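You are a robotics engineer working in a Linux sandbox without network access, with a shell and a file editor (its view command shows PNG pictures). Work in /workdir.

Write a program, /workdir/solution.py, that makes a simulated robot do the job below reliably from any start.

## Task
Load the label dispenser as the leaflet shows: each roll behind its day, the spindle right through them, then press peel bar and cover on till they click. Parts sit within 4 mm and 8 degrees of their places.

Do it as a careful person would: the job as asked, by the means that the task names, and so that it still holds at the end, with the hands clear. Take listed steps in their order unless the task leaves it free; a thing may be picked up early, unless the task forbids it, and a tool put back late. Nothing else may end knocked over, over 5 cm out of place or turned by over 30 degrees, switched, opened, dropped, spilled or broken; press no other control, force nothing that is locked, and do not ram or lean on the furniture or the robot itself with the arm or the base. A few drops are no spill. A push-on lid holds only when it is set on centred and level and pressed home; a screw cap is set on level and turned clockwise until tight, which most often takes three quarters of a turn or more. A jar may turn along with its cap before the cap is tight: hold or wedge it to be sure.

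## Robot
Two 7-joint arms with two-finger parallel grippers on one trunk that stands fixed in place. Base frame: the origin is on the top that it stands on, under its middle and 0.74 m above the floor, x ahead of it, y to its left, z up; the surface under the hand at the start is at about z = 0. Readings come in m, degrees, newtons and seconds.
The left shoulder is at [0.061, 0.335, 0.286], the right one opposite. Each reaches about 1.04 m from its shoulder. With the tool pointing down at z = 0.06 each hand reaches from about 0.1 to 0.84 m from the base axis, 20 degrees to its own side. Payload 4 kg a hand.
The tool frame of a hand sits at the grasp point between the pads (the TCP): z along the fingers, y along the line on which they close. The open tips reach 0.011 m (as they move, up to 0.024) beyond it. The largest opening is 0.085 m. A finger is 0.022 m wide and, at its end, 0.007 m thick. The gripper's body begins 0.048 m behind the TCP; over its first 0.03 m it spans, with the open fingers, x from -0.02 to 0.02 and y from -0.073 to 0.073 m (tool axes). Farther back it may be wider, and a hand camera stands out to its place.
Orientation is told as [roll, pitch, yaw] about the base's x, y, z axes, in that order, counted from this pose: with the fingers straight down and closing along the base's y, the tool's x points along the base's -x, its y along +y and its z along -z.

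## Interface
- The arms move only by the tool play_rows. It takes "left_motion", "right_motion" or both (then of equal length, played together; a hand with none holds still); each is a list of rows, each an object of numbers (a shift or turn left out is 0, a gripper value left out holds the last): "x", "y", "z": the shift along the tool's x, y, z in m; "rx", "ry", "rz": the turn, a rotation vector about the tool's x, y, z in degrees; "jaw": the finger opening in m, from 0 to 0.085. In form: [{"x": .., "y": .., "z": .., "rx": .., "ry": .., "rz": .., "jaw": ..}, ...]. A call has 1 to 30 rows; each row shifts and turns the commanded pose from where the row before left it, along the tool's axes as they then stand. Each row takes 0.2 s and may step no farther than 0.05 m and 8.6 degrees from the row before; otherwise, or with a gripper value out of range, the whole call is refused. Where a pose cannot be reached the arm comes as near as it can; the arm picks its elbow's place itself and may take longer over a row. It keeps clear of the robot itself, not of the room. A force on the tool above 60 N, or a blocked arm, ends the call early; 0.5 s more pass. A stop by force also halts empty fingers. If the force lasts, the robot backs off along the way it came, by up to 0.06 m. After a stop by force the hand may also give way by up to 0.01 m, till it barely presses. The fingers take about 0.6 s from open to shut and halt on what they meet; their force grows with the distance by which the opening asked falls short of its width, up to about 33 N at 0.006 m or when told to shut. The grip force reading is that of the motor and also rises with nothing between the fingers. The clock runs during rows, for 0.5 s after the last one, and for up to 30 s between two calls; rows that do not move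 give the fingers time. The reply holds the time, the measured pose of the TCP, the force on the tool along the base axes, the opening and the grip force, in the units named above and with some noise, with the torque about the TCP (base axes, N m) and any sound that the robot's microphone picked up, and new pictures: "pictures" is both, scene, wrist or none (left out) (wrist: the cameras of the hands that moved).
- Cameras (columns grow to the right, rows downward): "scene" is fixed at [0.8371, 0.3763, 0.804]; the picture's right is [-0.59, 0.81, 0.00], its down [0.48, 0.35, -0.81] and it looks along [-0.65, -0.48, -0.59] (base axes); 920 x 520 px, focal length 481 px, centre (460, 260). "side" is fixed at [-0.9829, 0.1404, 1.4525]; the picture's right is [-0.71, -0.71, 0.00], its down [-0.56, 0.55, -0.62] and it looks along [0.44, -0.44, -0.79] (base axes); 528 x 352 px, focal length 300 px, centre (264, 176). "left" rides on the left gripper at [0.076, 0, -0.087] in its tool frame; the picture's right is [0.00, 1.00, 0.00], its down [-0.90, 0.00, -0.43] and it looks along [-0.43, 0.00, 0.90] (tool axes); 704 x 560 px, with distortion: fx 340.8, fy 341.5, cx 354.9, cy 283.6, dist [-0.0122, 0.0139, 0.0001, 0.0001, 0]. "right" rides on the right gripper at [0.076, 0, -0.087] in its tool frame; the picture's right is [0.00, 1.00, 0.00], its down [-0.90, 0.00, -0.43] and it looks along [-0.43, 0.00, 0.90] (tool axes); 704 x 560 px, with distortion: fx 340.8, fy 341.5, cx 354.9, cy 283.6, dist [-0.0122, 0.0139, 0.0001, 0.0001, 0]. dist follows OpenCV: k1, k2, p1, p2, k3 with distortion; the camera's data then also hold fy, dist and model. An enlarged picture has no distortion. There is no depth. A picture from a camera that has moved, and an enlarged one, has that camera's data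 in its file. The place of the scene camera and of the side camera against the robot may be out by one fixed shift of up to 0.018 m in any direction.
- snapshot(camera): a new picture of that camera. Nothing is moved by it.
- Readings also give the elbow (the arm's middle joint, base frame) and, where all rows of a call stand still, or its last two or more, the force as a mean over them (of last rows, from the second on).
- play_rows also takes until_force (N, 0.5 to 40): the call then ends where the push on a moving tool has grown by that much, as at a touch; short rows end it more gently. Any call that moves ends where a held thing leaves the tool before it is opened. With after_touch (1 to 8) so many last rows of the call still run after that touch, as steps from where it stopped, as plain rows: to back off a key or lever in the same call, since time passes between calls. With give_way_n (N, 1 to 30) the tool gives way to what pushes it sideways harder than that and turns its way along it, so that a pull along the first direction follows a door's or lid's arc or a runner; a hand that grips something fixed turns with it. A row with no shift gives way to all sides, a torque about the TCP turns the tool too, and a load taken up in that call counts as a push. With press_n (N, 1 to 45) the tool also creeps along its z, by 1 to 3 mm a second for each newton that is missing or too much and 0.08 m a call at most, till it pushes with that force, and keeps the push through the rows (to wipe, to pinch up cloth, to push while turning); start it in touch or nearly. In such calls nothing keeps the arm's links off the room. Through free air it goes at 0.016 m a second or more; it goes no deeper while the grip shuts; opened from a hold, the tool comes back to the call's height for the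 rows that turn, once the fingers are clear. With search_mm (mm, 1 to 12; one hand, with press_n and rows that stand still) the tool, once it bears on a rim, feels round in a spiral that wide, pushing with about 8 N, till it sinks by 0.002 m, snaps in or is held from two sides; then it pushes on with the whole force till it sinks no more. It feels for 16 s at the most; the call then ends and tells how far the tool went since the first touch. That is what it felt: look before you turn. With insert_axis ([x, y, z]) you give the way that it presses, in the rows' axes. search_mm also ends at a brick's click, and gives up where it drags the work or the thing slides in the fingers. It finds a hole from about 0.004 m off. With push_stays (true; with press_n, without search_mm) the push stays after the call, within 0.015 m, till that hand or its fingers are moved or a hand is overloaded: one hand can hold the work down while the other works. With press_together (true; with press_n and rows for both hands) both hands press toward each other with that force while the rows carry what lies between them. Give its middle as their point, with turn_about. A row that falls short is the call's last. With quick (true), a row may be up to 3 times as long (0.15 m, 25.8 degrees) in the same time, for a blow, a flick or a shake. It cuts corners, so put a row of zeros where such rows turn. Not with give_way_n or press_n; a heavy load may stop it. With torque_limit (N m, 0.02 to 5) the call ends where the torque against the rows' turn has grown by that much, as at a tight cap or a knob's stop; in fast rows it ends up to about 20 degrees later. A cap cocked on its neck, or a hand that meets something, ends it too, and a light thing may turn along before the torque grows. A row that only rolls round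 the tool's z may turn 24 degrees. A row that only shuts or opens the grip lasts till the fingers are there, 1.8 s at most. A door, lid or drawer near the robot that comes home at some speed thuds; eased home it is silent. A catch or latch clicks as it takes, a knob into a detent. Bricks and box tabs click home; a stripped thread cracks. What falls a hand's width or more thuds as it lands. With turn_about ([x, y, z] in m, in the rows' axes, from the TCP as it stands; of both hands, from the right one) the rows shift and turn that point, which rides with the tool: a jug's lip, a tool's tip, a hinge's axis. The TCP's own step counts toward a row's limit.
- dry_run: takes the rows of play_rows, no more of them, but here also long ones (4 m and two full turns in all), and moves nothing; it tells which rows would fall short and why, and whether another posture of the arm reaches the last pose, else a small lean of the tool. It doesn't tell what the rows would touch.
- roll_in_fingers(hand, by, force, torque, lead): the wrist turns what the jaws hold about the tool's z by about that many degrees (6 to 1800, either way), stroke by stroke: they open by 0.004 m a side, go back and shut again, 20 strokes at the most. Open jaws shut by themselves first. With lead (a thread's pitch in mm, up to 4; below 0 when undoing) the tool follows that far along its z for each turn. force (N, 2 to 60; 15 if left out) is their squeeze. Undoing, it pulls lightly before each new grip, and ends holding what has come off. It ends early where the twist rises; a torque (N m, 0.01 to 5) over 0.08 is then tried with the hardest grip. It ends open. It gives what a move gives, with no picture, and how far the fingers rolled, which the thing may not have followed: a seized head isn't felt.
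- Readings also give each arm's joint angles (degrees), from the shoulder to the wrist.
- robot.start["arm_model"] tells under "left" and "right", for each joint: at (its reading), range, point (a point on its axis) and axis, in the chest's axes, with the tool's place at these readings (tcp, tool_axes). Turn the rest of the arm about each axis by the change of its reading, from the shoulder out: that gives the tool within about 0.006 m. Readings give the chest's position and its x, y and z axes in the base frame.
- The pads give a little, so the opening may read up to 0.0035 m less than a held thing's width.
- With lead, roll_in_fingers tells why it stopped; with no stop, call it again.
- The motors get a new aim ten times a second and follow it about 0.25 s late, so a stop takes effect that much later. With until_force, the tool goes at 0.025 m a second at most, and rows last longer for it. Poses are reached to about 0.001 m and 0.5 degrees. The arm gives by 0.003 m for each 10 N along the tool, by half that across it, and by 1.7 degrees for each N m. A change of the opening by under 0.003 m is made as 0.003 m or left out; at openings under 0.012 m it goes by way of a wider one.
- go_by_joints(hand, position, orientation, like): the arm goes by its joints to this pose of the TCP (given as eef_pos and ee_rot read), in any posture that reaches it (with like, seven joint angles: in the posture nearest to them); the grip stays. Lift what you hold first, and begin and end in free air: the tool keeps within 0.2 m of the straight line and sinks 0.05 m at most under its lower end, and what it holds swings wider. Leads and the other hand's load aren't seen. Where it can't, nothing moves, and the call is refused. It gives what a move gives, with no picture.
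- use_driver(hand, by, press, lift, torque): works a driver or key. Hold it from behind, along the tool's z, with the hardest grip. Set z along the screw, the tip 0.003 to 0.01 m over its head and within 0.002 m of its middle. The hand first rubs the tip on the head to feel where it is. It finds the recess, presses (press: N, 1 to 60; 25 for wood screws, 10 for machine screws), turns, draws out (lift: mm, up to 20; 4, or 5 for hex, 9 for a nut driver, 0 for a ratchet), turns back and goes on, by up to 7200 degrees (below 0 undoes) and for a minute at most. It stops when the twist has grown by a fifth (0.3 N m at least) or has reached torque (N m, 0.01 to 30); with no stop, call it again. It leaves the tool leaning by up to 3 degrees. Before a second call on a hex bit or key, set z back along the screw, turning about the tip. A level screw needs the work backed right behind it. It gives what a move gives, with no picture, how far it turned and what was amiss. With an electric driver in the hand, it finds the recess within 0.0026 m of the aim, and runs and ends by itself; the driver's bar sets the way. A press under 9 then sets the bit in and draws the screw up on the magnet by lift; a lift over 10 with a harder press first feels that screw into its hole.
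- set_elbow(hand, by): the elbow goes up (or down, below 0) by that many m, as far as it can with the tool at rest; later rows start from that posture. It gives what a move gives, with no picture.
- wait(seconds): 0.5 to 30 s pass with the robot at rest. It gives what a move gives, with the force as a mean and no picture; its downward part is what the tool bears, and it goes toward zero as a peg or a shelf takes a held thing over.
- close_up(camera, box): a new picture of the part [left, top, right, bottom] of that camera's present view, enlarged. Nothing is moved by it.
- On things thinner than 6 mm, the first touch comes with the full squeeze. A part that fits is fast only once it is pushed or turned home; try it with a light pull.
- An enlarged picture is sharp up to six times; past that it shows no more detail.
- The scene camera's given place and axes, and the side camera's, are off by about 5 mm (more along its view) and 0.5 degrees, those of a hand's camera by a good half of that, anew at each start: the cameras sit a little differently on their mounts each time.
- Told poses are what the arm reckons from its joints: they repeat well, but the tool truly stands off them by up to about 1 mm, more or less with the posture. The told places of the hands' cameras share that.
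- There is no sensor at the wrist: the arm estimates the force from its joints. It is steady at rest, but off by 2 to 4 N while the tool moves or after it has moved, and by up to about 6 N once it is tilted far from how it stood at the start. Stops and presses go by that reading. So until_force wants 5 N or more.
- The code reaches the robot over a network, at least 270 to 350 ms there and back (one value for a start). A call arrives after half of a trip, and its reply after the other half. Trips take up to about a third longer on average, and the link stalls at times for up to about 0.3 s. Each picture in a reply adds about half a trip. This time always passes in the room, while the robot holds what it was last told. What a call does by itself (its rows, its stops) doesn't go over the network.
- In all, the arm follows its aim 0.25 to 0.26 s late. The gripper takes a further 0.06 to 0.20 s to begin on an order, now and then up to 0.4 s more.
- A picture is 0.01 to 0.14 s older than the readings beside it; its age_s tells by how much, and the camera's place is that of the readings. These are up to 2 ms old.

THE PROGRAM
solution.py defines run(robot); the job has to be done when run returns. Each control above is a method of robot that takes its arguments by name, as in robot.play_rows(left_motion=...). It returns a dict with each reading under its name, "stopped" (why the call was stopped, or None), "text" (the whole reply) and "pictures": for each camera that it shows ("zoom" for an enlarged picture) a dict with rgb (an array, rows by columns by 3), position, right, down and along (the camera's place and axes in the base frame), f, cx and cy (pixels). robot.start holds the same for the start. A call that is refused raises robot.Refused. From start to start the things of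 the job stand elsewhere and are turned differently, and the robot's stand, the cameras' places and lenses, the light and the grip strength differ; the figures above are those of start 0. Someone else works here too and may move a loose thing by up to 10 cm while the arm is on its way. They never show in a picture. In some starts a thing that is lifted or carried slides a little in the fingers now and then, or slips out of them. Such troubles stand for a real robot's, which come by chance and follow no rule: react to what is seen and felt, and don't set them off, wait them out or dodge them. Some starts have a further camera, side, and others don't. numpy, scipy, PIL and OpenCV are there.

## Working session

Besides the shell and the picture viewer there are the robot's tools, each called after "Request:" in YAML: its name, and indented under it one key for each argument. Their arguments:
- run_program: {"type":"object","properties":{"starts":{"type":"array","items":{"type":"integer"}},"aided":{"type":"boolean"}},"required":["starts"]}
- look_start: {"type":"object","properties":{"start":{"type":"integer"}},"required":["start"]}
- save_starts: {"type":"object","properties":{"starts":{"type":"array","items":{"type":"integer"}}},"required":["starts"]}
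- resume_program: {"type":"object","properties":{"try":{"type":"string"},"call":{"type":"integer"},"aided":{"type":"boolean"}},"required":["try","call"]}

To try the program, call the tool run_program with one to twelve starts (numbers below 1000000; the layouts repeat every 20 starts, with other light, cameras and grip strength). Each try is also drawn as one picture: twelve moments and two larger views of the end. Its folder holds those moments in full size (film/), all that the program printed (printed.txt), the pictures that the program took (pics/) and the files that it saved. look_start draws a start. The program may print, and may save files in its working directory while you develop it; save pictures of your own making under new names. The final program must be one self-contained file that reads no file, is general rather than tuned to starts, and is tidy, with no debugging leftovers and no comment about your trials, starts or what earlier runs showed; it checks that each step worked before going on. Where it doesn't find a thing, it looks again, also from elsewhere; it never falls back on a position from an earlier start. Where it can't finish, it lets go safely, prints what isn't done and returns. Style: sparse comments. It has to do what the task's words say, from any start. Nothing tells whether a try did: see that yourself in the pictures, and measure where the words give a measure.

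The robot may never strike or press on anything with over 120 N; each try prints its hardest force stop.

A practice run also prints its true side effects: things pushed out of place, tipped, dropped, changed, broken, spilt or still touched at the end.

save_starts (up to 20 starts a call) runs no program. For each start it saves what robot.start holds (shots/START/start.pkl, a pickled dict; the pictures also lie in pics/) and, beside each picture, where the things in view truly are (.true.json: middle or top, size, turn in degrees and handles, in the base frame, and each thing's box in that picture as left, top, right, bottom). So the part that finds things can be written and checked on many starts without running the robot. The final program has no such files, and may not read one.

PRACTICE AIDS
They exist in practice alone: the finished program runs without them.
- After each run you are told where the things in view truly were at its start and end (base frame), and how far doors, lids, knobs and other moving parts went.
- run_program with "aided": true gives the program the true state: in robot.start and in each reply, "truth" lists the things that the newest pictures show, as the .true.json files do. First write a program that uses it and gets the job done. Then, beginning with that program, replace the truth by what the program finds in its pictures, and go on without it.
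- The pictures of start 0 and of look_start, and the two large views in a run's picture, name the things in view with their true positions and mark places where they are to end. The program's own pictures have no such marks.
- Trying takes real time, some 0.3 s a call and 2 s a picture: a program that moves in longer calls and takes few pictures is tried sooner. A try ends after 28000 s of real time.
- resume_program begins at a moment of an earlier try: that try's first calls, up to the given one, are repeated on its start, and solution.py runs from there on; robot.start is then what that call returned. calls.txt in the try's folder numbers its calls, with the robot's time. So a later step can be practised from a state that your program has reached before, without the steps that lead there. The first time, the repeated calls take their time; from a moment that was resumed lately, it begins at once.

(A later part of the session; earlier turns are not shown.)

```bash
cd /workdir && ls && wc -l src/*.py && cat mk.py && grep -n "tilt_proof" -r src | head -20
```

```text
around.py
c1.py
chk.py
e1.py
e10.py
e11.py
e12.py
e2.py
e20.py
e21.py
e22.py
e23.py
e24.py
e25.py
e26.py
e27.py
e28.py
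e29.py
e3.py
e30.py
e31.py
e32.py
e4.py
e5.py
e6.py
e7.py
e8.py
e9.py
ed.py
geo.py
lc.py
leaf.py
leaf2.py
lg.py
lib0.py
lq.py
m1.py
m2.py
m3.py
mk.py
offline.py
pics
qs.py
runs
shots
show.py
solution.py
src
start0
t185.py
t186.py
t187.py
tmp
x.py
x2.py
  101 src/a_base.py
  441 src/b2_models.py
  214 src/b_view.py
  224 src/c_hand.py
  632 src/d_job.py
   92 src/dev.py
   13 src/e_run.py
   29 src/t_gather.py
  107 src/t_mech.py
 1853 total
import sys,pickle,base64
# mk.py [final] | [run view experiment.py]
src=''.join(open(f'src/{p}.py').read() for p in ('a_base','b_view','b2_models','c_hand','d_job','e_run'))
if len(sys.argv)>1 and sys.argv[1]=='final': pass
else:
    src+=open('src/dev.py').read()
    if len(sys.argv)>3:
        d=pickle.load(open(f'runs/{sys.argv[1]}/v{int(sys.argv[2]):03d}.pkl','rb'))
        print('state at call',d['call'])
        src+='\nimport base64\nSTATE=_pk.loads(base64.b64decode(%r))\n'%base64.b64encode(pickle.dumps(d['state']))+open(sys.argv[3]).read()
compile(src,'s','exec')
open('solution.py','w').write(src)
src/d_job.py:368:        held, quality = tilted if tilted[1] > straight[1] + part.tilt_proof else straight
src/b2_models.py:94:    sure, tilt_proof = 0.8, 0.2
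src/b2_models.py:196:    lays, sure, tilt_proof = (0, 90), 0.93, 0.04
```

```bash
cd /workdir && diff -r tmp/src_v6 src -x __pycache__ -u
```

```text
diff -r -x __pycache__ -u tmp/src_v6/b2_models.py src/b2_models.py
--- tmp/src_v6/b2_models.py	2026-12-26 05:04:32.769588311 +0000
+++ src/b2_models.py	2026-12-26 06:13:32.982705356 +0000
@@ -91,7 +91,7 @@
     flips = (0, 180)
     reversible = True
     margin, alongs = 0.016, (0,)
-    sure = 0.8
+    sure, tilt_proof = 0.8, 0.2
     rolled = 0
     in_dispenser = upside_down = False
     bumps = ()  # where the tool stood when it met something on its way to the part
@@ -193,7 +193,7 @@
 class PeelBar(Part):
     name, area, height, doubt = "peel bar", 900e-6, 0.023, (-1, 0, 1)
     width, depths, margin, alongs = 0.012, (0.0105, 0.007, 0.005, 0.003, 0.001), 0.01, (0.03,)
-    lays, sure = (0, 90), 0.93
+    lays, sure, tilt_proof = (0, 90), 0.93, 0.04
     corners = solid = np.r_[box_corners((-0.112, 0.112), (-0.006, 0.006), (-0.0045, 0.0045)),
                             box_corners((-0.112, 0.112), (-0.0032, 0.0032), (-0.007, 0.007))]
     seat = shift(0, -0.0295, 0.015)
diff -r -x __pycache__ -u tmp/src_v6/d_job.py src/d_job.py
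--- tmp/src_v6/d_job.py	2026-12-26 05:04:32.768874495 +0000
+++ src/d_job.py	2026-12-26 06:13:32.986120120 +0000
@@ -357,15 +357,15 @@
     def check_hold(self, hand, part):
         """Measure how the part sits in the fingers: it may have slid and, if the picture clearly says so, tilted."""
         def search(slides, tilts, slack, asides=(0,)):
-            return best(fit(part, view.tool @ shift(aside * MM, 0, slide * MM) @ hand.holds @ turn(Y, tilt), [view],
-                            (4, 1, 3, cant, slack, 0.5), (4, 3, 2, 1))
-                        for slide, tilt, aside in product(slides, tilts, asides))
+            fits = [fit(part, view.tool @ shift(aside * MM, 0, slide * MM) @ hand.holds @ turn(Y, tilt), [view],
+                        (4, 1, 3, cant, slack, 0.5), (4, 3, 2, 1)) for slide, tilt, aside in product(slides, tilts, asides)]
+            return max(fits, key=lambda found: found[1] - 5 * gap(found[0], view.tool @ hand.holds)[0])
 
         view, cant = hand.look(), 8 * (part is self.cover and hand.opening > part.width + 0.001)
         straight, tilted = (search((0, 4, 8, 12), (0,), slack) for slack in (0, 4))
         if max(straight[1], tilted[1]) < 0.65:
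             tilted = best([tilted, search((0, 7, 14, 21), (-48, -36, -24, -12, 12, 24, 36, 48), 8, (-8, 0, 8))])
-        held, quality = tilted if tilted[1] > straight[1] + 0.2 else straight
+        held, quality = tilted if tilted[1] > straight[1] + part.tilt_proof else straight
         if quality < 0.45:
             raise Failed("it has shifted in the fingers")
         hand.holds = inv(view.tool) @ held
@@ -547,6 +547,11 @@
         hand.line(tool(-2.4, 1.5, 1.5), 0.0015)
         return tool(-2, 0, 0)
 
+    def lies_in_clips(self):
+        """The peel bar looks the same either way up: if it lies right and will not click, it is upside down."""
+        found, quality = self.inspect(self.bar, self.seat(self.bar))
+        return quality > 0.5 and offset(found[2], self.seat(self.bar))[1] < 1.3
+
     def press_on(self, part):
         if self.confirm(part, self.right):
             return
@@ -570,7 +575,7 @@
             self.poke(hand, shift(z=0.008) @ top, shift(z=-0.02) @ top, 40)
         part.done = hand.clicked
         if not part.done:
-            part.upside_down = part is self.bar  # it looks the same either way up, but clicks only one way
+            part.upside_down = part is self.bar and self.lies_in_clips()
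             raise Failed("it does not click")
         if not self.confirm(part, hand):
             raise Failed("it does not sit in its place")
```

```bash
cd /workdir && cat src/d_job.py | sed -n 1,340p
```

```text
# ---------------------------------------------------------------- the job

CARRY = 0.07        # a carried part's lowest point
RUN_UP = 0.255      # the spindle's way from before the Sunday wall to its place
# Stretches of that way, as the distance left and the step: slow into the two walls.
THREADING = ((0.24, 0.004), (0.222, 0.0015), (0.18, 0.005), (0.14, 0.005), (0.1, 0.005), (0.06, 0.005), (0.018, 0.005),
             (-0.003, 0.0015), (-1, 0.0015))
MEETING_POINT = (0.41, 0.0, 0.26)
LEAFLET_FOOT = 0.44  # beyond this, what looks like a part may be print
LOOKOUTS = [(x, y) for x in (0.3, 0.2, 0.42) for y in (0.3, -0.3, 0.0, 0.15, -0.15, 0.45, -0.45, 0.6, -0.6)]


class Job:
    def __init__(self, robot):
        self.robot = robot
        self.hands = self.left, self.right = Hand(robot, "left"), Hand(robot, "right")
        self.dispenser = Dispenser()
        self.rolls = [Roll(day) for day in range(7)]
        self.spindle, self.bar, self.cover = Spindle(), PeelBar(), Cover()
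        self.parts = [*self.rolls, self.spindle, self.bar, self.cover]
        self.clutter = np.zeros((0, 2))
        self.calibrated = set()
        self.troubles = Failed, robot.Refused, ValueError, cv2.error

    def use(self, hand):
        """Take the other hand out of the way."""
        for other in self.hands:
            if other is not hand and not other.held:
                other.park()
        return hand

    def hand_for(self, point, preferred):
        return self.use(preferred if preferred.side * point[1] > -0.17 else self.hands[preferred is self.left])

    # ---- finding

    def survey(self):
        """Look over both sides for the dispenser and for what stands round it."""
        views = [self.use(hand).look_at((0.3, hand.side * 0.22, 0), 0.4, 0) for hand in (self.right, self.left)]
        pose, quality = best(find_dispenser(self.dispenser, view) for view in views)
        if quality > 0.35:
            self.dispenser.pose = at_height(pose, PLATE_TOP)
        rims = [view.at_level(pixel, BOARD_TOP)[:2] for view in views for blob in view.blobs("wood", BOARD_TOP, 30e-4)
                for pixel in cv2.convexHull(blob.astype(np.float32))[:, 0]]
        self.clutter = np.reshape([point for point in rims if on_worktop(point)], (-1, 2))

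    def see_dispenser(self, hand):
        """Measure the dispenser's pose as this hand reckons it."""
        dispenser = self.dispenser
        near = dispenser.pose[:2, 3] if dispenser.pose is not None else (0.3, 0)
        for spot in [None, near, *sorted(LOOKOUTS, key=lambda spot: np.hypot(*np.subtract(spot, near)))[:8]]:
            pose = dispenser.pose
            if spot is not None:
                pose, quality = find_dispenser(dispenser, self.use(hand).look_at((*spot, 0), 0.38, 0))
            if pose is None:
                continue
            pose = at_height(pose, PLATE_TOP)
            target = apply(pose, (0, -0.02, 0))
            view = self.use(hand).look_at(target, 0.27, 5, apply(pose, dispenser.corners * (1, 1, 0)))
            slack = (6, 6, 0.7 if hand in self.calibrated else 4, 0, 0, 2)
            pose, quality = fit(dispenser, pose, [view], slack, (7, 4, 2, 1))
            if quality > 0.5:
                dispenser.pose = pose
                return view
        raise Failed("the dispenser is not to be seen")

    def calibrate(self, hand):
        self.see_dispenser(hand)
        pose = self.dispenser.pose
        points = apply(pose, box_corners((-0.11, 0.11), (-0.065, 0.04), (0,)))
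        views = [hand.look_at(pose[:3, 3], 0.29, slant, points, yaw) for yaw, slant in ((20, 0), (190, 10), (110, 20))]
        pose = calibrate(hand, self.dispenser, pose, views)
        if pose is None:
            raise Failed("the dispenser does not show well")
        self.dispenser.pose = pose
        self.calibrated.add(hand)

    def inspect(self, part, guess):
        """Measure a part from two sides near where it is thought to be."""
        def around(pose):
            return np.concatenate([apply(pose, part.corners) + d for d in box_corners((-0.02, 0.02), (-0.02, 0.02), (0,))])

        part.lay(0)
        middle = apply(guess, part.corners.mean(0))
        hand = self.hand_for(middle, self.left if part in self.rolls else self.right)
        distance = 0.24 if part in self.rolls else 0.28
        slender = part in (self.spindle, self.bar) and middle[0] < 0.38
        slant, swing = (0, self.swing_out(hand, guess, 28)) if slender else (28, np.eye(4))
        first = hand.look_at(middle, distance, slant, around(guess), swing=swing)
        part.in_dispenser = self.inside(part, guess)
        found = [fit(part, guess, [first], part.slack, (4, 3, 2, 1.5))]
        if found[0][1] < 0.8:
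            found += spot_part(part, first)
        pose, quality = best(found)
        if quality < 0.4:
            return None, 0.0
        second = hand.look_at(apply(pose, part.corners.mean(0)), distance, 0, around(pose))
        part.in_dispenser = self.inside(part, pose)
        found = None, 0.0
        for rolled in part.lays:
            if found[1] < part.sure:
                part.lay(rolled)
                measured, quality = fit_in_depth(part, pose, [first, second])
                found = best([found, ((hand, rolled, measured), quality)])
        return found

    def inside(self, part, pose):
        """Whether this is a roll that lies in the dispenser's trough."""
        trough = box_corners((-WALL_X, WALL_X), (0.012, 0.04), (0.015, 0.045))
        return part in self.rolls and box_distance(trough, (inv(self.dispenser.pose) @ pose)[None, :3, 3]) < 0

    @staticmethod
    def swing_out(hand, pose, degrees):
        """A turn about a part's long axis that takes the hand away from its shoulder."""
        axis = pose[:3, 0]
        return turn(axis, degrees * np.sign(np.cross(axis, Z) @ (pose[:3, 3] - hand.shoulder)))

    def find(self, part):
        """Measure the part's pose; gives the hand that is to take it."""
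        found = self.inspect(part, part.pose) if part.pose is not None else (None, 0.0)
        near = part.pose[:2, 3] if part.pose is not None else (0.3, 0.3 if part in self.rolls else -0.3)
        spots, tried = [near, *sorted(LOOKOUTS, key=lambda spot: np.hypot(*np.subtract(spot, near)))], []
        for count, spot in enumerate(spots):
            if found[1] > (0.7 if count < 6 else 0.55):
                break
            spot = np.r_[spot, 0.02]
            hand = self.hand_for(spot, self.left if part in self.rolls else self.right)
            view = hand.look_at(spot, 0.36, 15, spot + box_corners((-0.15, 0.15), (-0.17, 0.17), (0,)))
            for other in self.parts:
                if other is not part and other.pose is None and (other in self.rolls) == (part in self.rolls):
                    other.pose = next((pose for pose, quality in spot_part(other, view)
                                       if quality > 0.5 and pose[0, 3] < LEAFLET_FOOT), None)
            for pose in best_distinct([(quality, pose) for pose, quality in spot_part(part, view)], 0.3, 2):
                if found[1] <= 0.7 and sum(gap(pose, other)[0] < 0.03 for other in tried) < 2:
                    tried.append(pose)
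                    found = best([found, self.inspect(part, pose)])
        if found[1] < 0.5:
            raise Failed("it is not to be seen")
        hand, rolled, pose = found[0]
        part.lay(90 if part in self.rolls and abs(pose[2, 0]) > 0.7 else rolled)
        part.pose = levelled(pose) if abs(pose[2, 1]) < 0.07 else pose
        part.in_dispenser = self.inside(part, pose)
        return self.use(hand)

    # ---- the dispenser's place

    def working_pose(self):
        """Between the boards, with the Sunday end toward the right hand."""
        def merit(pose):
            room = np.linalg.norm(self.clutter - pose[:2, 3], axis=1).min(initial=0.17)
            return room - 0.1 * gap(pose, self.dispenser.pose)[0]
        return max((flat(0.255, y, PLATE_TOP, -90) for y in np.arange(-0.15, 0.22, 0.005)), key=merit)

    def stand_dispenser(self):
        dispenser = self.dispenser
        self.see_dispenser(self.left)
        start, goal = dispenser.pose, self.working_pose()
        distance, angle = gap(start, goal)
        if distance < 0.015 and angle < 3:
            return
        sweep = wrap(yaw_of(goal) - yaw_of(start))
        count = int(abs(sweep) / 4) + 1
        turning = [shift(z=0.015) @ goal @ turn(Z, sweep * (k / count - 1)) for k in range(count + 1)]

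        def strain(option):
            hand, grip = option
            tools = [pose @ grip for pose in [start, *turning]]
            cramped = -min(0, *(hand.ease(tool) for tool in tools))
            return max(abs(hand.twist(tool)) for tool in tools) + 50 * cramped + 20 * (hand is self.right)

        hand, grip = min(product(self.hands, (dispenser.grip, dispenser.grip @ turn(Z, 180))), key=strain)
        self.use(hand).travel(shift(z=0.07) @ start @ grip, jaw=0.08)
        for height in (0.03, 0.0):
            if hand.feel(shift(z=height) @ start @ grip) > 0.003:
                raise Failed("the fingers met something")
            if fit(dispenser, start, [hand.look()], (2, 2, 1, 0, 0, 1))[1] < 0.3:
                raise Failed("it has been moved")
        hand.held, hand.origin, hand.holds = dispenser, start, inv(grip)
        if abs(hand.set_jaw(0) - dispenser.width) > 0.005:
            raise Failed("the grip missed")
        hand.line(shift(z=0.015) @ hand.aim, 0.004)
        hand.line(turning[0] @ grip, 0.008)
        hand.origin = dispenser.pose = goal
        hand.play([pose @ grip for pose in turning])
        hand.line(goal @ grip, 0.003)
        self.release(hand, 0.08)
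        self.see_dispenser(hand)
        if gap(dispenser.pose, goal)[0] > 0.015:
            raise Failed("it did not end where it should")

    # ---- taking and letting go

    def room(self, part, tool):
        """How far the hand, opened for a part, is from the other things and from what it has met there before."""
        points, tip = apply(tool, hand_points(part.width + part.margin / 2)), tip_reach(part.width)
        met = box_corners((-0.014, 0.014), (-0.07, 0.07), (tip, tip + 0.04))
        return min(*(thing.distance(apply(inv(thing.pose), points)) for thing in [self.dispenser, *self.parts]
                     if thing is not part and thing.pose is not None),
                   *(box_distance(met, apply(inv(bump), points)) for bump in part.bumps), 0.1)

    def choose_grip(self, hand, part):
        """The hand (this one if it can reach), the part's pose and the tool's pose in that frame."""
        pose = part.pose
        if part.reversible and (inv(self.seat(part)) @ pose)[0, 0] < 0:
            pose = pose @ turn(Z, 180)
        cradled = abs(pose[2, 3] - part.height) < 0.005 and abs(pose[2, 0]) < 0.04
        floor = BOARD_TOP + 0.001 + pose[2, 3] - part.height if cradled else part.lowest(pose)
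        points = hand_points(part.width)

        def cost(way):
            tool = way[0] @ way[1]
            placed = tool if part.rolled else self.seat(part) @ way[1]
            if not hand.reaches(tool) or apply(tool, points)[:, 2].min() < floor:
                return np.inf
            leans = [np.degrees(np.linalg.norm(yaw_and_lean(end)[1])) for end in (tool, placed)]
            tight = sum(max(0.001 - self.room(part, end), 0) for end in (tool, tool @ shift(z=-0.03), placed))
            twists = [abs(hand.twist(end)) for end in (tool, placed)]
            return (leans[0] + 2 * leans[1] + 5000 * tight + 1500 * tool[2, 3] + 200 * abs(way[1][0, 3])
                    + 5 * (placed[1, 0] * hand.side > 0) + 0.02 * sum(twists) + 200 * (twists[1] > 160))

        for hand in (hand, self.hands[hand is self.left]):
            way = min(part.ways_to_hold(pose), key=cost)
            if cost(way) < np.inf:
                return self.use(hand), *way
        raise Failed("it lies out of reach")

    def grasp(self, hand, part, pose, grip):
        hover = pose @ grip @ shift(z=-0.075)
        opening = min(part.width + part.margin, 0.085)
        hand.travel(hand.eased(at_height(hover, max(hover[2, 3], safe_height(hover)))), jaw=opening)
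        if hand.aim[2, 3] > hover[2, 3] + 0.01:
            hand.feel(hover, step=0.008)
        for height in (0.04, 0.0):
            if hand.feel(pose @ grip @ shift(z=-height), step=0.008) > 0.003:
                part.bumps += (hand.pose,)
                if not height and part.lowest(pose) < 0.004:
                    self.shove_clear(hand, part)
                raise Failed("the fingers met something")
            view = hand.look(apply(pose, part.corners))
            for other in self.hands:
                if other.held:
                    view.hide(other.pose, other.opening)
            seen, quality = fit(part, pose, [view], (2, 2, 1.5, 0, 0.1, 1), (4, 3, 2, 1))
            if quality < 0.3 or gap(seen, pose)[0] > 0.006:
                raise Failed("it has been moved")
            pose = seen
        holds = inv(hand.pose) @ pose
        holds[1, 3] = 0
        if abs(hand.set_jaw(0) - part.width) > 0.004:
            hand.set_jaw(opening)
            raise Failed("the grip missed")
        hand.held, hand.holds, hand.origin, part.bumps = part, holds, pose, ()

    def shove_clear(self, hand, part):
        """With the open fingers, shove a part that lies on the worktop away from the nearest board."""
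        away, across = hand.aim[:2, 3] - self.clutter, unit(hand.aim[:3, 1] * (1, 1, 0))
        away = away[np.linalg.norm(away, axis=1) < 0.2]
        if len(away) and len(part.bumps) < 3:
            shove = shift(*np.copysign(0.016, away.mean(0) @ across[:2]) * across)
            hand.line(shift(z=0.002) @ hand.aim)
            hand.line(shove @ hand.aim, 0.002, force=8)
            part.pose = shove @ part.pose

    def lift(self, hand, part, height=CARRY):
        lowest = part.lowest(hand.aim @ hand.holds)
        hand.line(shift(z=0.012) @ hand.aim, 0.004)
        hand.line(hand.eased(shift(z=max(height - 0.012 - lowest, 0.01)) @ hand.aim, least=-6), 0.012)

    def pick(self, part):
        """Take a part up, the right way up; gives the hand that holds it."""
        hand, pose, grip = self.choose_grip(self.find(part), part)
        self.grasp(hand, part, pose, grip)
        part.in_dispenser = False
        self.lift(hand, part)
        for _ in range(4):
            if not part.roll_in_grip(hand.opening):
                return hand
            hand = self.pass_over(hand, part, part.roll_in_grip(hand.opening))
        raise Failed("it cannot be turned the right way up")

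    def pass_over(self, giver, part, degrees):
        """Pass a part to the other hand, which takes it from so many degrees round its long axis."""
        taker = self.hands[giver is self.left]
        level = tool_pose(MEETING_POINT, 180)
        giver.rise(0.18)
        giver.travel(pose_of(level[:3, 3], giver.aim[:3, :3]), pace=0.8)
        giver.travel(level, pace=0.8)
        giver.line(level @ turn(X, -giver.side * degrees / 2))
        self.check_hold(giver, part)
        part.lay(0)
        self.grasp(taker, part, *part.way_to_take_over(giver.pose @ giver.holds, giver.pose, -giver.side * degrees))
        giver.held, part.upside_down = None, False
        giver.set_jaw(part.width + 0.02)
        giver.line(giver.aim @ shift(z=-0.08))
        giver.park()
        taker.holds = min((taker.holds, taker.holds @ turn(Z, 180)),
                          key=lambda holds: abs(taker.twist(self.seat(part) @ inv(holds))))
        taker.origin = at_height(self.dispenser.pose @ shift(y=0.11), -part.lowest(np.eye(4)))
        taker.line(tool_pose(taker.aim[:3, 3], yaw_and_lean(taker.aim)[0]))
        taker.line(shift(-0.06, 0, -0.08) @ taker.aim)
        return taker

    def release(self, hand, opening):
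        hand.held = None
        hand.set_jaw(min(opening, 0.085))
        hand.line(shift(z=0.012) @ hand.aim, 0.006)
        hand.line(shift(z=0.063) @ hand.aim, 0.02)

    def let_go_safely(self):
        for hand in sorted(self.hands, key=lambda hand: bool(hand.held)):
            thing = hand.held
            if thing:
                if thing is self.spindle and thing.in_dispenser:
                    self.withdraw(hand)
                down = self.holding_at(hand, hand.origin)
                if gap(hand.aim, at_height(down, hand.aim[2, 3]))[0] > 0.02:
                    hand.rise(max(down[2, 3] + 0.065, 0.115))
                    hand.travel(at_height(down, hand.aim[2, 3]), pace=0.7)
                hand.feel(shift(z=-0.002) @ down)
                thing.pose = hand.origin
                self.release(hand, thing.width + 0.01)
            elif hand.aim[2, 2] > -0.8:
                hand.line(hand.aim @ shift(z=-0.06), 0.01)
                hand.park()
            hand.rise(0.14)

    # ---- setting parts in

    def seat(self, part):
        return self.dispenser.pose @ part.seat

    def sits(self, part, views):
        seat = self.seat(part)
        part.in_dispenser = True
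        pose, quality = fit(part, seat, views, (3, 3, 1, 0, 1, 2), (4, 3, 2, 1))
        (along, across, above), angle = offset(pose, seat)
        return quality > 0.35 and abs(along) < 0.0035 and abs(across) < 0.006 and abs(above) < 0.005 and angle < 6
```

```bash
cd /workdir && cat src/d_job.py | sed -n 340,640p; cat src/e_run.py; cat t185.py t187.py
```

```text
    def confirm(self, part, hand):
        """Whether a part has been set in and is seen to sit there."""
        part.done = part.done and self.sits(part, [self.see_dispenser(hand)])
        return part.done

    @staticmethod
    def holding_at(hand, pose, run=0.0):
        """The tool's pose that holds the part at a pose, a round one leant as the arm needs for a run along it."""
        def ease(tool):
            return min(hand.ease(shift(*(s * pose[:3, 0])) @ tool) for s in np.linspace(0, run, 6))

        tools = [pose @ turn(X, lean) @ inv(hand.holds) for lean in sorted(range(-14, 15, 2), key=abs)]
        if not isinstance(hand.held, (Roll, Spindle)):
            return tools[0]
        return next((tool for tool in tools if ease(tool) > -1), max(tools, key=ease))

    def check_hold(self, hand, part):
        """Measure how the part sits in the fingers: it may have slid and, if the picture clearly says so, tilted."""
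        def search(slides, tilts, slack, asides=(0,)):
            fits = [fit(part, view.tool @ shift(aside * MM, 0, slide * MM) @ hand.holds @ turn(Y, tilt), [view],
                        (4, 1, 3, cant, slack, 0.5), (4, 3, 2, 1)) for slide, tilt, aside in product(slides, tilts, asides)]
            return max(fits, key=lambda found: found[1] - 5 * gap(found[0], view.tool @ hand.holds)[0])

        view, cant = hand.look(), 8 * (part is self.cover and hand.opening > part.width + 0.001)
        straight, tilted = (search((0, 4, 8, 12), (0,), slack) for slack in (0, 4))
        if max(straight[1], tilted[1]) < 0.65:
            tilted = best([tilted, search((0, 7, 14, 21), (-48, -36, -24, -12, 12, 24, 36, 48), 8, (-8, 0, 8))])
        held, quality = tilted if tilted[1] > straight[1] + part.tilt_proof else straight
        if quality < 0.45:
            raise Failed("it has shifted in the fingers")
        hand.holds = inv(view.tool) @ held
        return view

    def check_dispenser(self, views):
        pose, quality = fit(self.dispenser, self.dispenser.pose, views, (1.5, 1.5, 0.3, 0, 0, 0.1), (4, 2, 1))
        if quality < 0.25:
            raise Failed("the dispenser has been moved")
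        self.dispenser.pose = pose

    def bring_over(self, hand, part, height):
        """Hold a part above its seat and look at both; gives the tool's pose that seats it."""
        goal = self.holding_at(hand, self.seat(part))
        hand.rise(goal[2, 3] + height)
        over = at_height(goal, hand.aim[2, 3])
        if part not in self.rolls:  # lengthwise over the dispenser
            axis = self.seat(part)[:3, 0]
            hand.travel(hand.eased(shift(*(axis * (axis @ (hand.aim - over)[:3, 3]))) @ over, least=-4), pace=0.8)
        hand.travel(over, pace=0.8)
        if hand.aim[2, 3] > goal[2, 3] + height + 0.005 and hand.feel(shift(z=height) @ goal, step=0.008) > 0.003:
            raise Failed("something is in the way")
        self.check_dispenser([self.check_hold(hand, part)])
        return self.holding_at(hand, self.seat(part))

    def load_roll(self, roll):
        if self.confirm(roll, self.left):
            return
        hand = self.pick(roll)
        goal = self.bring_over(hand, roll, 0.063)
        hand.line(shift(z=0.055) @ goal, 0.004)
        if hand.feel(shift(z=-0.001) @ goal, 6, 0.005) > 0.007:
            raise Failed("it does not go down into its bay")
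        roll.pose, roll.done, self.dispenser.empty = self.seat(roll), True, False
        self.release(hand, roll.width + 0.01)
        if not self.confirm(roll, hand):
            raise Failed("it does not sit in its bay")

    def line_up(self, hand):
        """Bring the held spindle into line with its holes, as seen from several sides by the other hand."""
        spindle, dispenser, other = self.spindle, self.dispenser, self.hands[hand is self.left]
        for _ in range(3):
            hand.settle()
            held = hand.pose @ hand.holds
            strip = box_corners((-0.03, 0.11), (-0.065, 0), (0,))
            region = np.r_[apply(held, spindle.corners), apply(dispenser.pose, strip)]
            views = [other.look_at(apply(held, (0.19, 0, 0)), 0.27, -8, region, swing=turn(Y, degrees))
                     for degrees in (39, 26, 13, 0)]
            for view in views:
                view.hide(hand.pose, hand.opening)
            held, quality = best(
                fit(spindle, held @ turn(Z, yaw) @ turn(Y, tilt), views, (1.5, 1.5, 2, 0, 6, 0.7), (25, 12, 6, 3, 2))
                for yaw, tilt in ((0, 0), (0, 1.5), (0, -1.5), (0.7, 0), (-0.7, 0)))
            if quality < 0.3:
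                raise Failed("it has shifted in the fingers")
            self.check_dispenser(views)
            hand.holds = inv(hand.pose) @ held
            wanted = self.seat(spindle) @ shift(-RUN_UP)
            hand.line(self.holding_at(hand, wanted, RUN_UP), 0.003)
            if abs(apply(inv(wanted) @ held, spindle.tip * X)[1:]).max() < 0.008:
                return other.park()
        raise Failed("it does not stay in line")

    def thread(self, hand):
        """Slide the held spindle home, yielding sideways; where it snags, draw back and aim the tip a little aside."""
        def to_go():
            return -(inv(seat) @ hand.aim @ hand.holds)[0, 3]

        def tool(back, yaw=0, tilt=0):
            pivot = back if back < self.spindle.tip - 0.025 else 0
            aimed = seat @ shift(pivot - back) @ turn(Z, yaw) @ turn(Y, -tilt) @ shift(-pivot)
            return aimed @ lean @ inv(hand.holds)

        seat, idle = self.seat(self.spindle), hand.force
        self.spindle.in_dispenser = True
        lean = pose_of(axes=(inv(seat) @ self.holding_at(hand, seat @ shift(-to_go()), to_go()) @ hand.holds)[:3, :3])
        for aside in product((0, 0.7, -0.7), (0, 0.7, -0.7, 1.4)):
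            stalls = 0
            while stalls < 2:
                before = to_go()
                end, step = next(stretch for stretch in THREADING if stretch[0] < before - 0.002)
                hand.line(tool(before, *aside), 0.003)
                hand.line(tool(end, *aside), 0.0015 if stalls or any(aside) else step, force=7)
                stalls += before - to_go() < 0.0015
                if to_go() < (0.0045 if stalls else 0.001):
                    return
                sideways = (hand.force - idle) @ seat[:3, :3] * (0, 1, 1)
                if np.linalg.norm(sideways) > 4:
                    seat = seat @ shift(*(0.3 * MM * sideways))
            hand.line(tool(min(to_go() + 0.012, RUN_UP), *aside), 0.004)
        raise Failed("it does not go through")

    def withdraw(self, hand):
        """Draw the held spindle out of the dispenser."""
        held = hand.aim @ hand.holds
        inserted = RUN_UP + offset(held, self.seat(self.spindle))[0][0]
        hand.line(shift(*(-inserted * held[:3, 0])) @ hand.aim, 0.006)
        self.spindle.in_dispenser = False

    def find_knob(self, hand):
        """Measure the spindle near where it was let go in the dispenser; gives how far it stands out, if it is there."""
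        def pointing_in(knob):
            return levelled(pose_of(knob, np.outer(unit(apply(seat, max(0.016, 0.1 - out) * X) - knob), X)))

        spindle, seat = self.spindle, self.seat(self.spindle)
        knob, out = spindle.pose[:3, 3], -offset(spindle.pose, seat)[0][0]
        views = [hand.look_at(knob, 0.24, 0, swing=self.swing_out(hand, seat, swing)) for swing in (28, 0)]
        grid = MM * box_corners(range(-30, 31, 10), (-10, 0, 10), (10, 22, 34))
        pose, quality = best(fit(spindle, pointing_in(start), views, (6, 4, 4, 0, 0.3, 0.3), (6, 4, 2, 1.5))
                             for start in apply(at_height(pose_of(knob, seat[:3, :3]), 0), grid))
        if quality < 0.4:
            return None
        spindle.pose = pointing_in(pose[:3, 3])
        return -offset(pose, seat)[0][0]

    def knob_gap(self, hand):
        """How far the spindle's knob stands off the Sunday wall."""
        spindle = self.spindle
        view = hand.look_at(apply(self.seat(spindle), (-0.005, 0, 0)), 0.22, 0)
        self.check_dispenser([view])
        pose, quality = fit(spindle, self.seat(spindle), [view], (8, 2, 0.5, 0, 0.3, 0.3), (9, 5, 3, 1.5))
        if quality < 0.4:
            raise Failed("its knob is not at the wall")
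        return -offset(pose, self.seat(spindle))[0][0]

    def poke(self, hand, start, end, force):
        """Come down with shut fingers and push along a line."""
        hand.travel(hand.eased(at_height(start, max(start[2, 3] + 0.03, 0.125))), jaw=0)
        if hand.feel(start, step=0.008) < 0.003:
            hand.line(end, 0.0015, force=force)
        hand.line(start, 0.004)
        hand.rise(0.13)

    def bring_spindle(self):
        """Hold the spindle in line before the Sunday wall; gives the hand."""
        spindle = self.spindle
        hand = self.pick(spindle)
        start = self.holding_at(hand, self.seat(spindle) @ shift(-RUN_UP), RUN_UP)
        if gap(hand.aim, start)[1] > 45:
            hand.rise(0.3)
        hand.travel(at_height(start, hand.aim[2, 3]), pace=0.7)
        if hand.feel(start) > 0.003:
            raise Failed("something is in the way")
        self.line_up(hand)
        return hand

    def insert_spindle(self):
        spindle, hand = self.spindle, self.use(self.right)
        out = self.find_knob(hand) if spindle.in_dispenser else None
        if out is None:
            hand = self.bring_spindle()
        elif out > 0.008:
            hand, pose, grip = self.choose_grip(hand, spindle)
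            self.grasp(hand, spindle, pose, grip)
            hand.origin = at_height(self.seat(spindle) @ shift(-RUN_UP), 0.01)
        if hand.held:
            self.thread(hand)
            self.check_dispenser([hand.look()])
            spindle.pose = self.seat(spindle)
            self.release(hand, spindle.width + 0.008)
        for allowed in (0.002, 0.0027, 0.0032):
            out = self.knob_gap(hand)
            if out < allowed:
                return
            home = self.seat(spindle) @ shift(-0.022, 0, tip_reach(0) - 0.005) @ turn(Z, 180) @ TOOL_DOWN
            home, axis = hand.eased(home, spindle.pose[:3, 3]), self.seat(spindle)[:3, 0]
            self.poke(hand, shift(*(-(out + 0.008) * axis)) @ home, shift(*(0.002 * axis)) @ home, 6)
        raise Failed("it does not go right home")

    def hook_in(self, hand, goal):
        """Dip the peel bar's Monday end into its clip and slide it to the stop, so that the other end clears its own."""
        def tool(along, above, tilt=4):
            return end @ shift(along * MM, 0, above * MM) @ turn(Y, -tilt) @ inv(end) @ goal

        end = self.seat(self.bar) @ shift(-0.112)
        hand.line(tool(4, 19), 0.004)
        hand.feel(tool(4, 1.5), 7, 0.004)
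        hand.line(tool(-2.8, 1.5), 0.0015)
        hand.line(tool(-2.4, 1.5, 1.5), 0.0015)
        return tool(-2, 0, 0)

    def lies_in_clips(self):
        """The peel bar looks the same either way up: if it lies right and will not click, it is upside down."""
        found, quality = self.inspect(self.bar, self.seat(self.bar))
        return quality > 0.5 and offset(found[2], self.seat(self.bar))[1] < 1.3

    def press_on(self, part):
        if self.confirm(part, self.right):
            return
        hand = self.pick(part)
        goal = self.bring_over(hand, part, 0.03)
        hand.clicked = False
        if part is self.bar:
            goal = self.hook_in(hand, goal)
        else:
            hand.line(shift(z=0.022) @ goal, 0.004)
        if hand.feel(goal, 8, 0.004) > 0.008:
            raise Failed("it does not go down on its place")
        for force in (30, 40):
            if not hand.clicked:
                hand.line(shift(z=-0.017) @ goal, 0.0015, force=force)
                hand.line(at_height(hand.aim, hand.pose[2, 3]), 0.003)
        part.pose, part.done = self.seat(part), hand.clicked
        self.release(hand, part.width + 0.006)
        if not hand.clicked:
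            top = pose_of(apply(part.pose, (0.007 + tip_reach(0)) * Z), levelled(goal @ TOOL_DOWN, 1)[:3, :3]) @ TOOL_DOWN
            self.poke(hand, shift(z=0.008) @ top, shift(z=-0.02) @ top, 40)
        part.done = hand.clicked
        if not part.done:
            part.upside_down = part is self.bar and self.lies_in_clips()
            raise Failed("it does not click")
        if not self.confirm(part, hand):
            raise Failed("it does not sit in its place")

    # ---- the whole

    def attempt(self, what, step, *arguments):
        for again in range(8):
            try:
                if again:
                    self.let_go_safely()
                    self.regain()
                return step(*arguments)
            except self.troubles as trouble:
                print(f"{what}: {trouble}")
        raise Failed(what)

    def regain(self):
        """After a mishap, make sure of where the dispenser stands."""
        if self.spindle.in_dispenser:
            self.see_dispenser(self.right)
        elif len(self.calibrated) == 2:
            self.stand_dispenser()

    def prepare(self):
        for hand in self.hands:
            hand.line(at_height(hand.aim, max(hand.aim[2, 3], 0.32)), 0.03)
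            hand.elbow_up(hand.home)
        self.survey()

    def check_rolls(self):
        view = self.see_dispenser(self.left)
        for roll in self.rolls:
            roll.done = roll.done and self.sits(roll, [view])

    def work(self):
        self.attempt("first look", self.prepare)
        for hand in (self.right, self.left):
            self.attempt("camera check", self.calibrate, hand)
        self.attempt("dispenser", self.stand_dispenser)
        for _ in range(3):
            for roll in self.rolls:
                if not roll.done:
                    self.attempt(roll.name, self.load_roll, roll)
            self.attempt("rolls", self.check_rolls)
            if all(roll.done for roll in self.rolls):
                break
        else:
            raise Failed("rolls")
        self.attempt("dispenser", self.stand_dispenser)
        self.attempt("spindle", self.insert_spindle)
        self.spindle.done = True
        for part in (self.bar, self.cover):
            self.attempt(part.name, self.press_on, part)


def run(robot):
    job = Job(robot)
    try:
        job.work()
    except Failed:
        print("Not done:", ", ".join(part.name for part in job.parts if not part.done))
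    for step in (job.let_go_safely, job.left.park, job.right.park):
        try:
            step()
        except job.troubles as trouble:
            print(f"clearing the hands: {trouble}")
import json,glob,types,numpy as np,cv2
from offline import *
ns=core('a_base','b_view','b2_models','c_hand','d_job'); globals().update({k:v for k,v in ns.items() if not k.startswith('__')})
st=rec('051_start185',76)['state']
def V(f,name,opening):
    d=json.load(open(f'runs/050_start185/pics/{f}.json')); d['rgb']=cv2.imread(f'runs/050_start185/pics/{f}.png')[:,:,::-1].copy()
    s=st['hands'][name]; h=types.SimpleNamespace(name=name,bracket=s['bracket'],mount=s['mount'],gain=s['gain'],opening=opening)
    return View(h,d)
def fmt(p): return "%s yaw %.2f tilt %.2f" % (np.round(p[:3, 3] * 1000, 1), yaw_of(p), np.degrees(np.arcsin(np.clip(p[2, 0], -1, 1))))
bar=PeelBar(); D=Dispenser(); D.empty=False; D.pose=st['things']['dispenser']['pose']
if __name__=='__main__':
    p=flat(.341,-.25,.023,-87)
    p,q=fit_in_depth(bar,p,[V('354_zoom','right',.085),V('356_zoom','right',.085)]); print('inspect',fmt(p),q)
    for f in ('359_zoom','361_zoom'):
        v=V(f,'right',.022); p,q=fit(bar,p,[v],(2,2,1.5,0,.1,1),(4,3,2,1)); print(f,fmt(p),q,'tool',fmt(v.tool))
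    holds=inv(v.tool)@p; holds[1,3]=0
    v=V('368_right','right',.0115); print('tool',fmt(v.tool),'pred',fmt(v.tool@holds))
    for sl in (0,4,8,12):
        for slack in (0,4):
            p,q=fit(bar,v.tool@shift(0,0,sl*MM)@holds,[v],(4,1,3,0,slack,.5),(4,3,2,1)); print(sl,slack,fmt(p),round(q,2))
    print('disp',fmt(D.pose)); d,q=fit(D,D.pose,[v],(1.5,1.5,.3,0,0,.1),(4,2,1)); print(fmt(d),q)
    for f in ('352_right','389_zoom','394_zoom'):
        w=V(f,'right',.085); d,q=fit(D,D.pose,[w],(6,6,.7,0,0,2),(7,4,2,1)); print(f,fmt(d),q)
    p,q=fit_in_depth(bar,D.pose@bar.seat,[V('392_zoom','right',.085),V('394_zoom','right',.085)]); print('after',fmt(p),q)
from t185 import *
import re
parts={p.name:p for p in [*map(Roll,range(7)),PeelBar(),Cover()]}
n=0
for r in sorted(glob.glob('runs/04[47]_*')+glob.glob('runs/042_start78')):
    for m in re.finditer(r'fit (.*?) in check_hold v\[(\d+)\]: .*? slid \[(.*?)\]',open(r+'/log.txt').read()):
        i=int(m[2]); d=rec(r[5:],i); v=mkview(ns,r[5:],i); holds=d['state']['hands'][d['name']]['holds']; part=parts[m[1]]
        if d['state']['things'][m[1]].get('rolled'): continue
        old=np.array(m[3].split(),float)
        if 'roll' in m[1] and abs(old[:3]).max()<1.5: continue
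        h=types.SimpleNamespace(look=lambda:v,holds=holds,opening=d['opening']); j=types.SimpleNamespace(cover=parts['cover'])
        try: Job.check_hold(j,h,part)
        except Failed: print(r,m[1],'failed',old); continue
        new=to_step(inv(holds)@h.holds)*[1e3,1e3,1e3,57.3,57.3,57.3]; n+=1
        if abs(new-old).max()>1: print(r[5:],m[1],old,np.round(new,1))
print(n,'compared')
```

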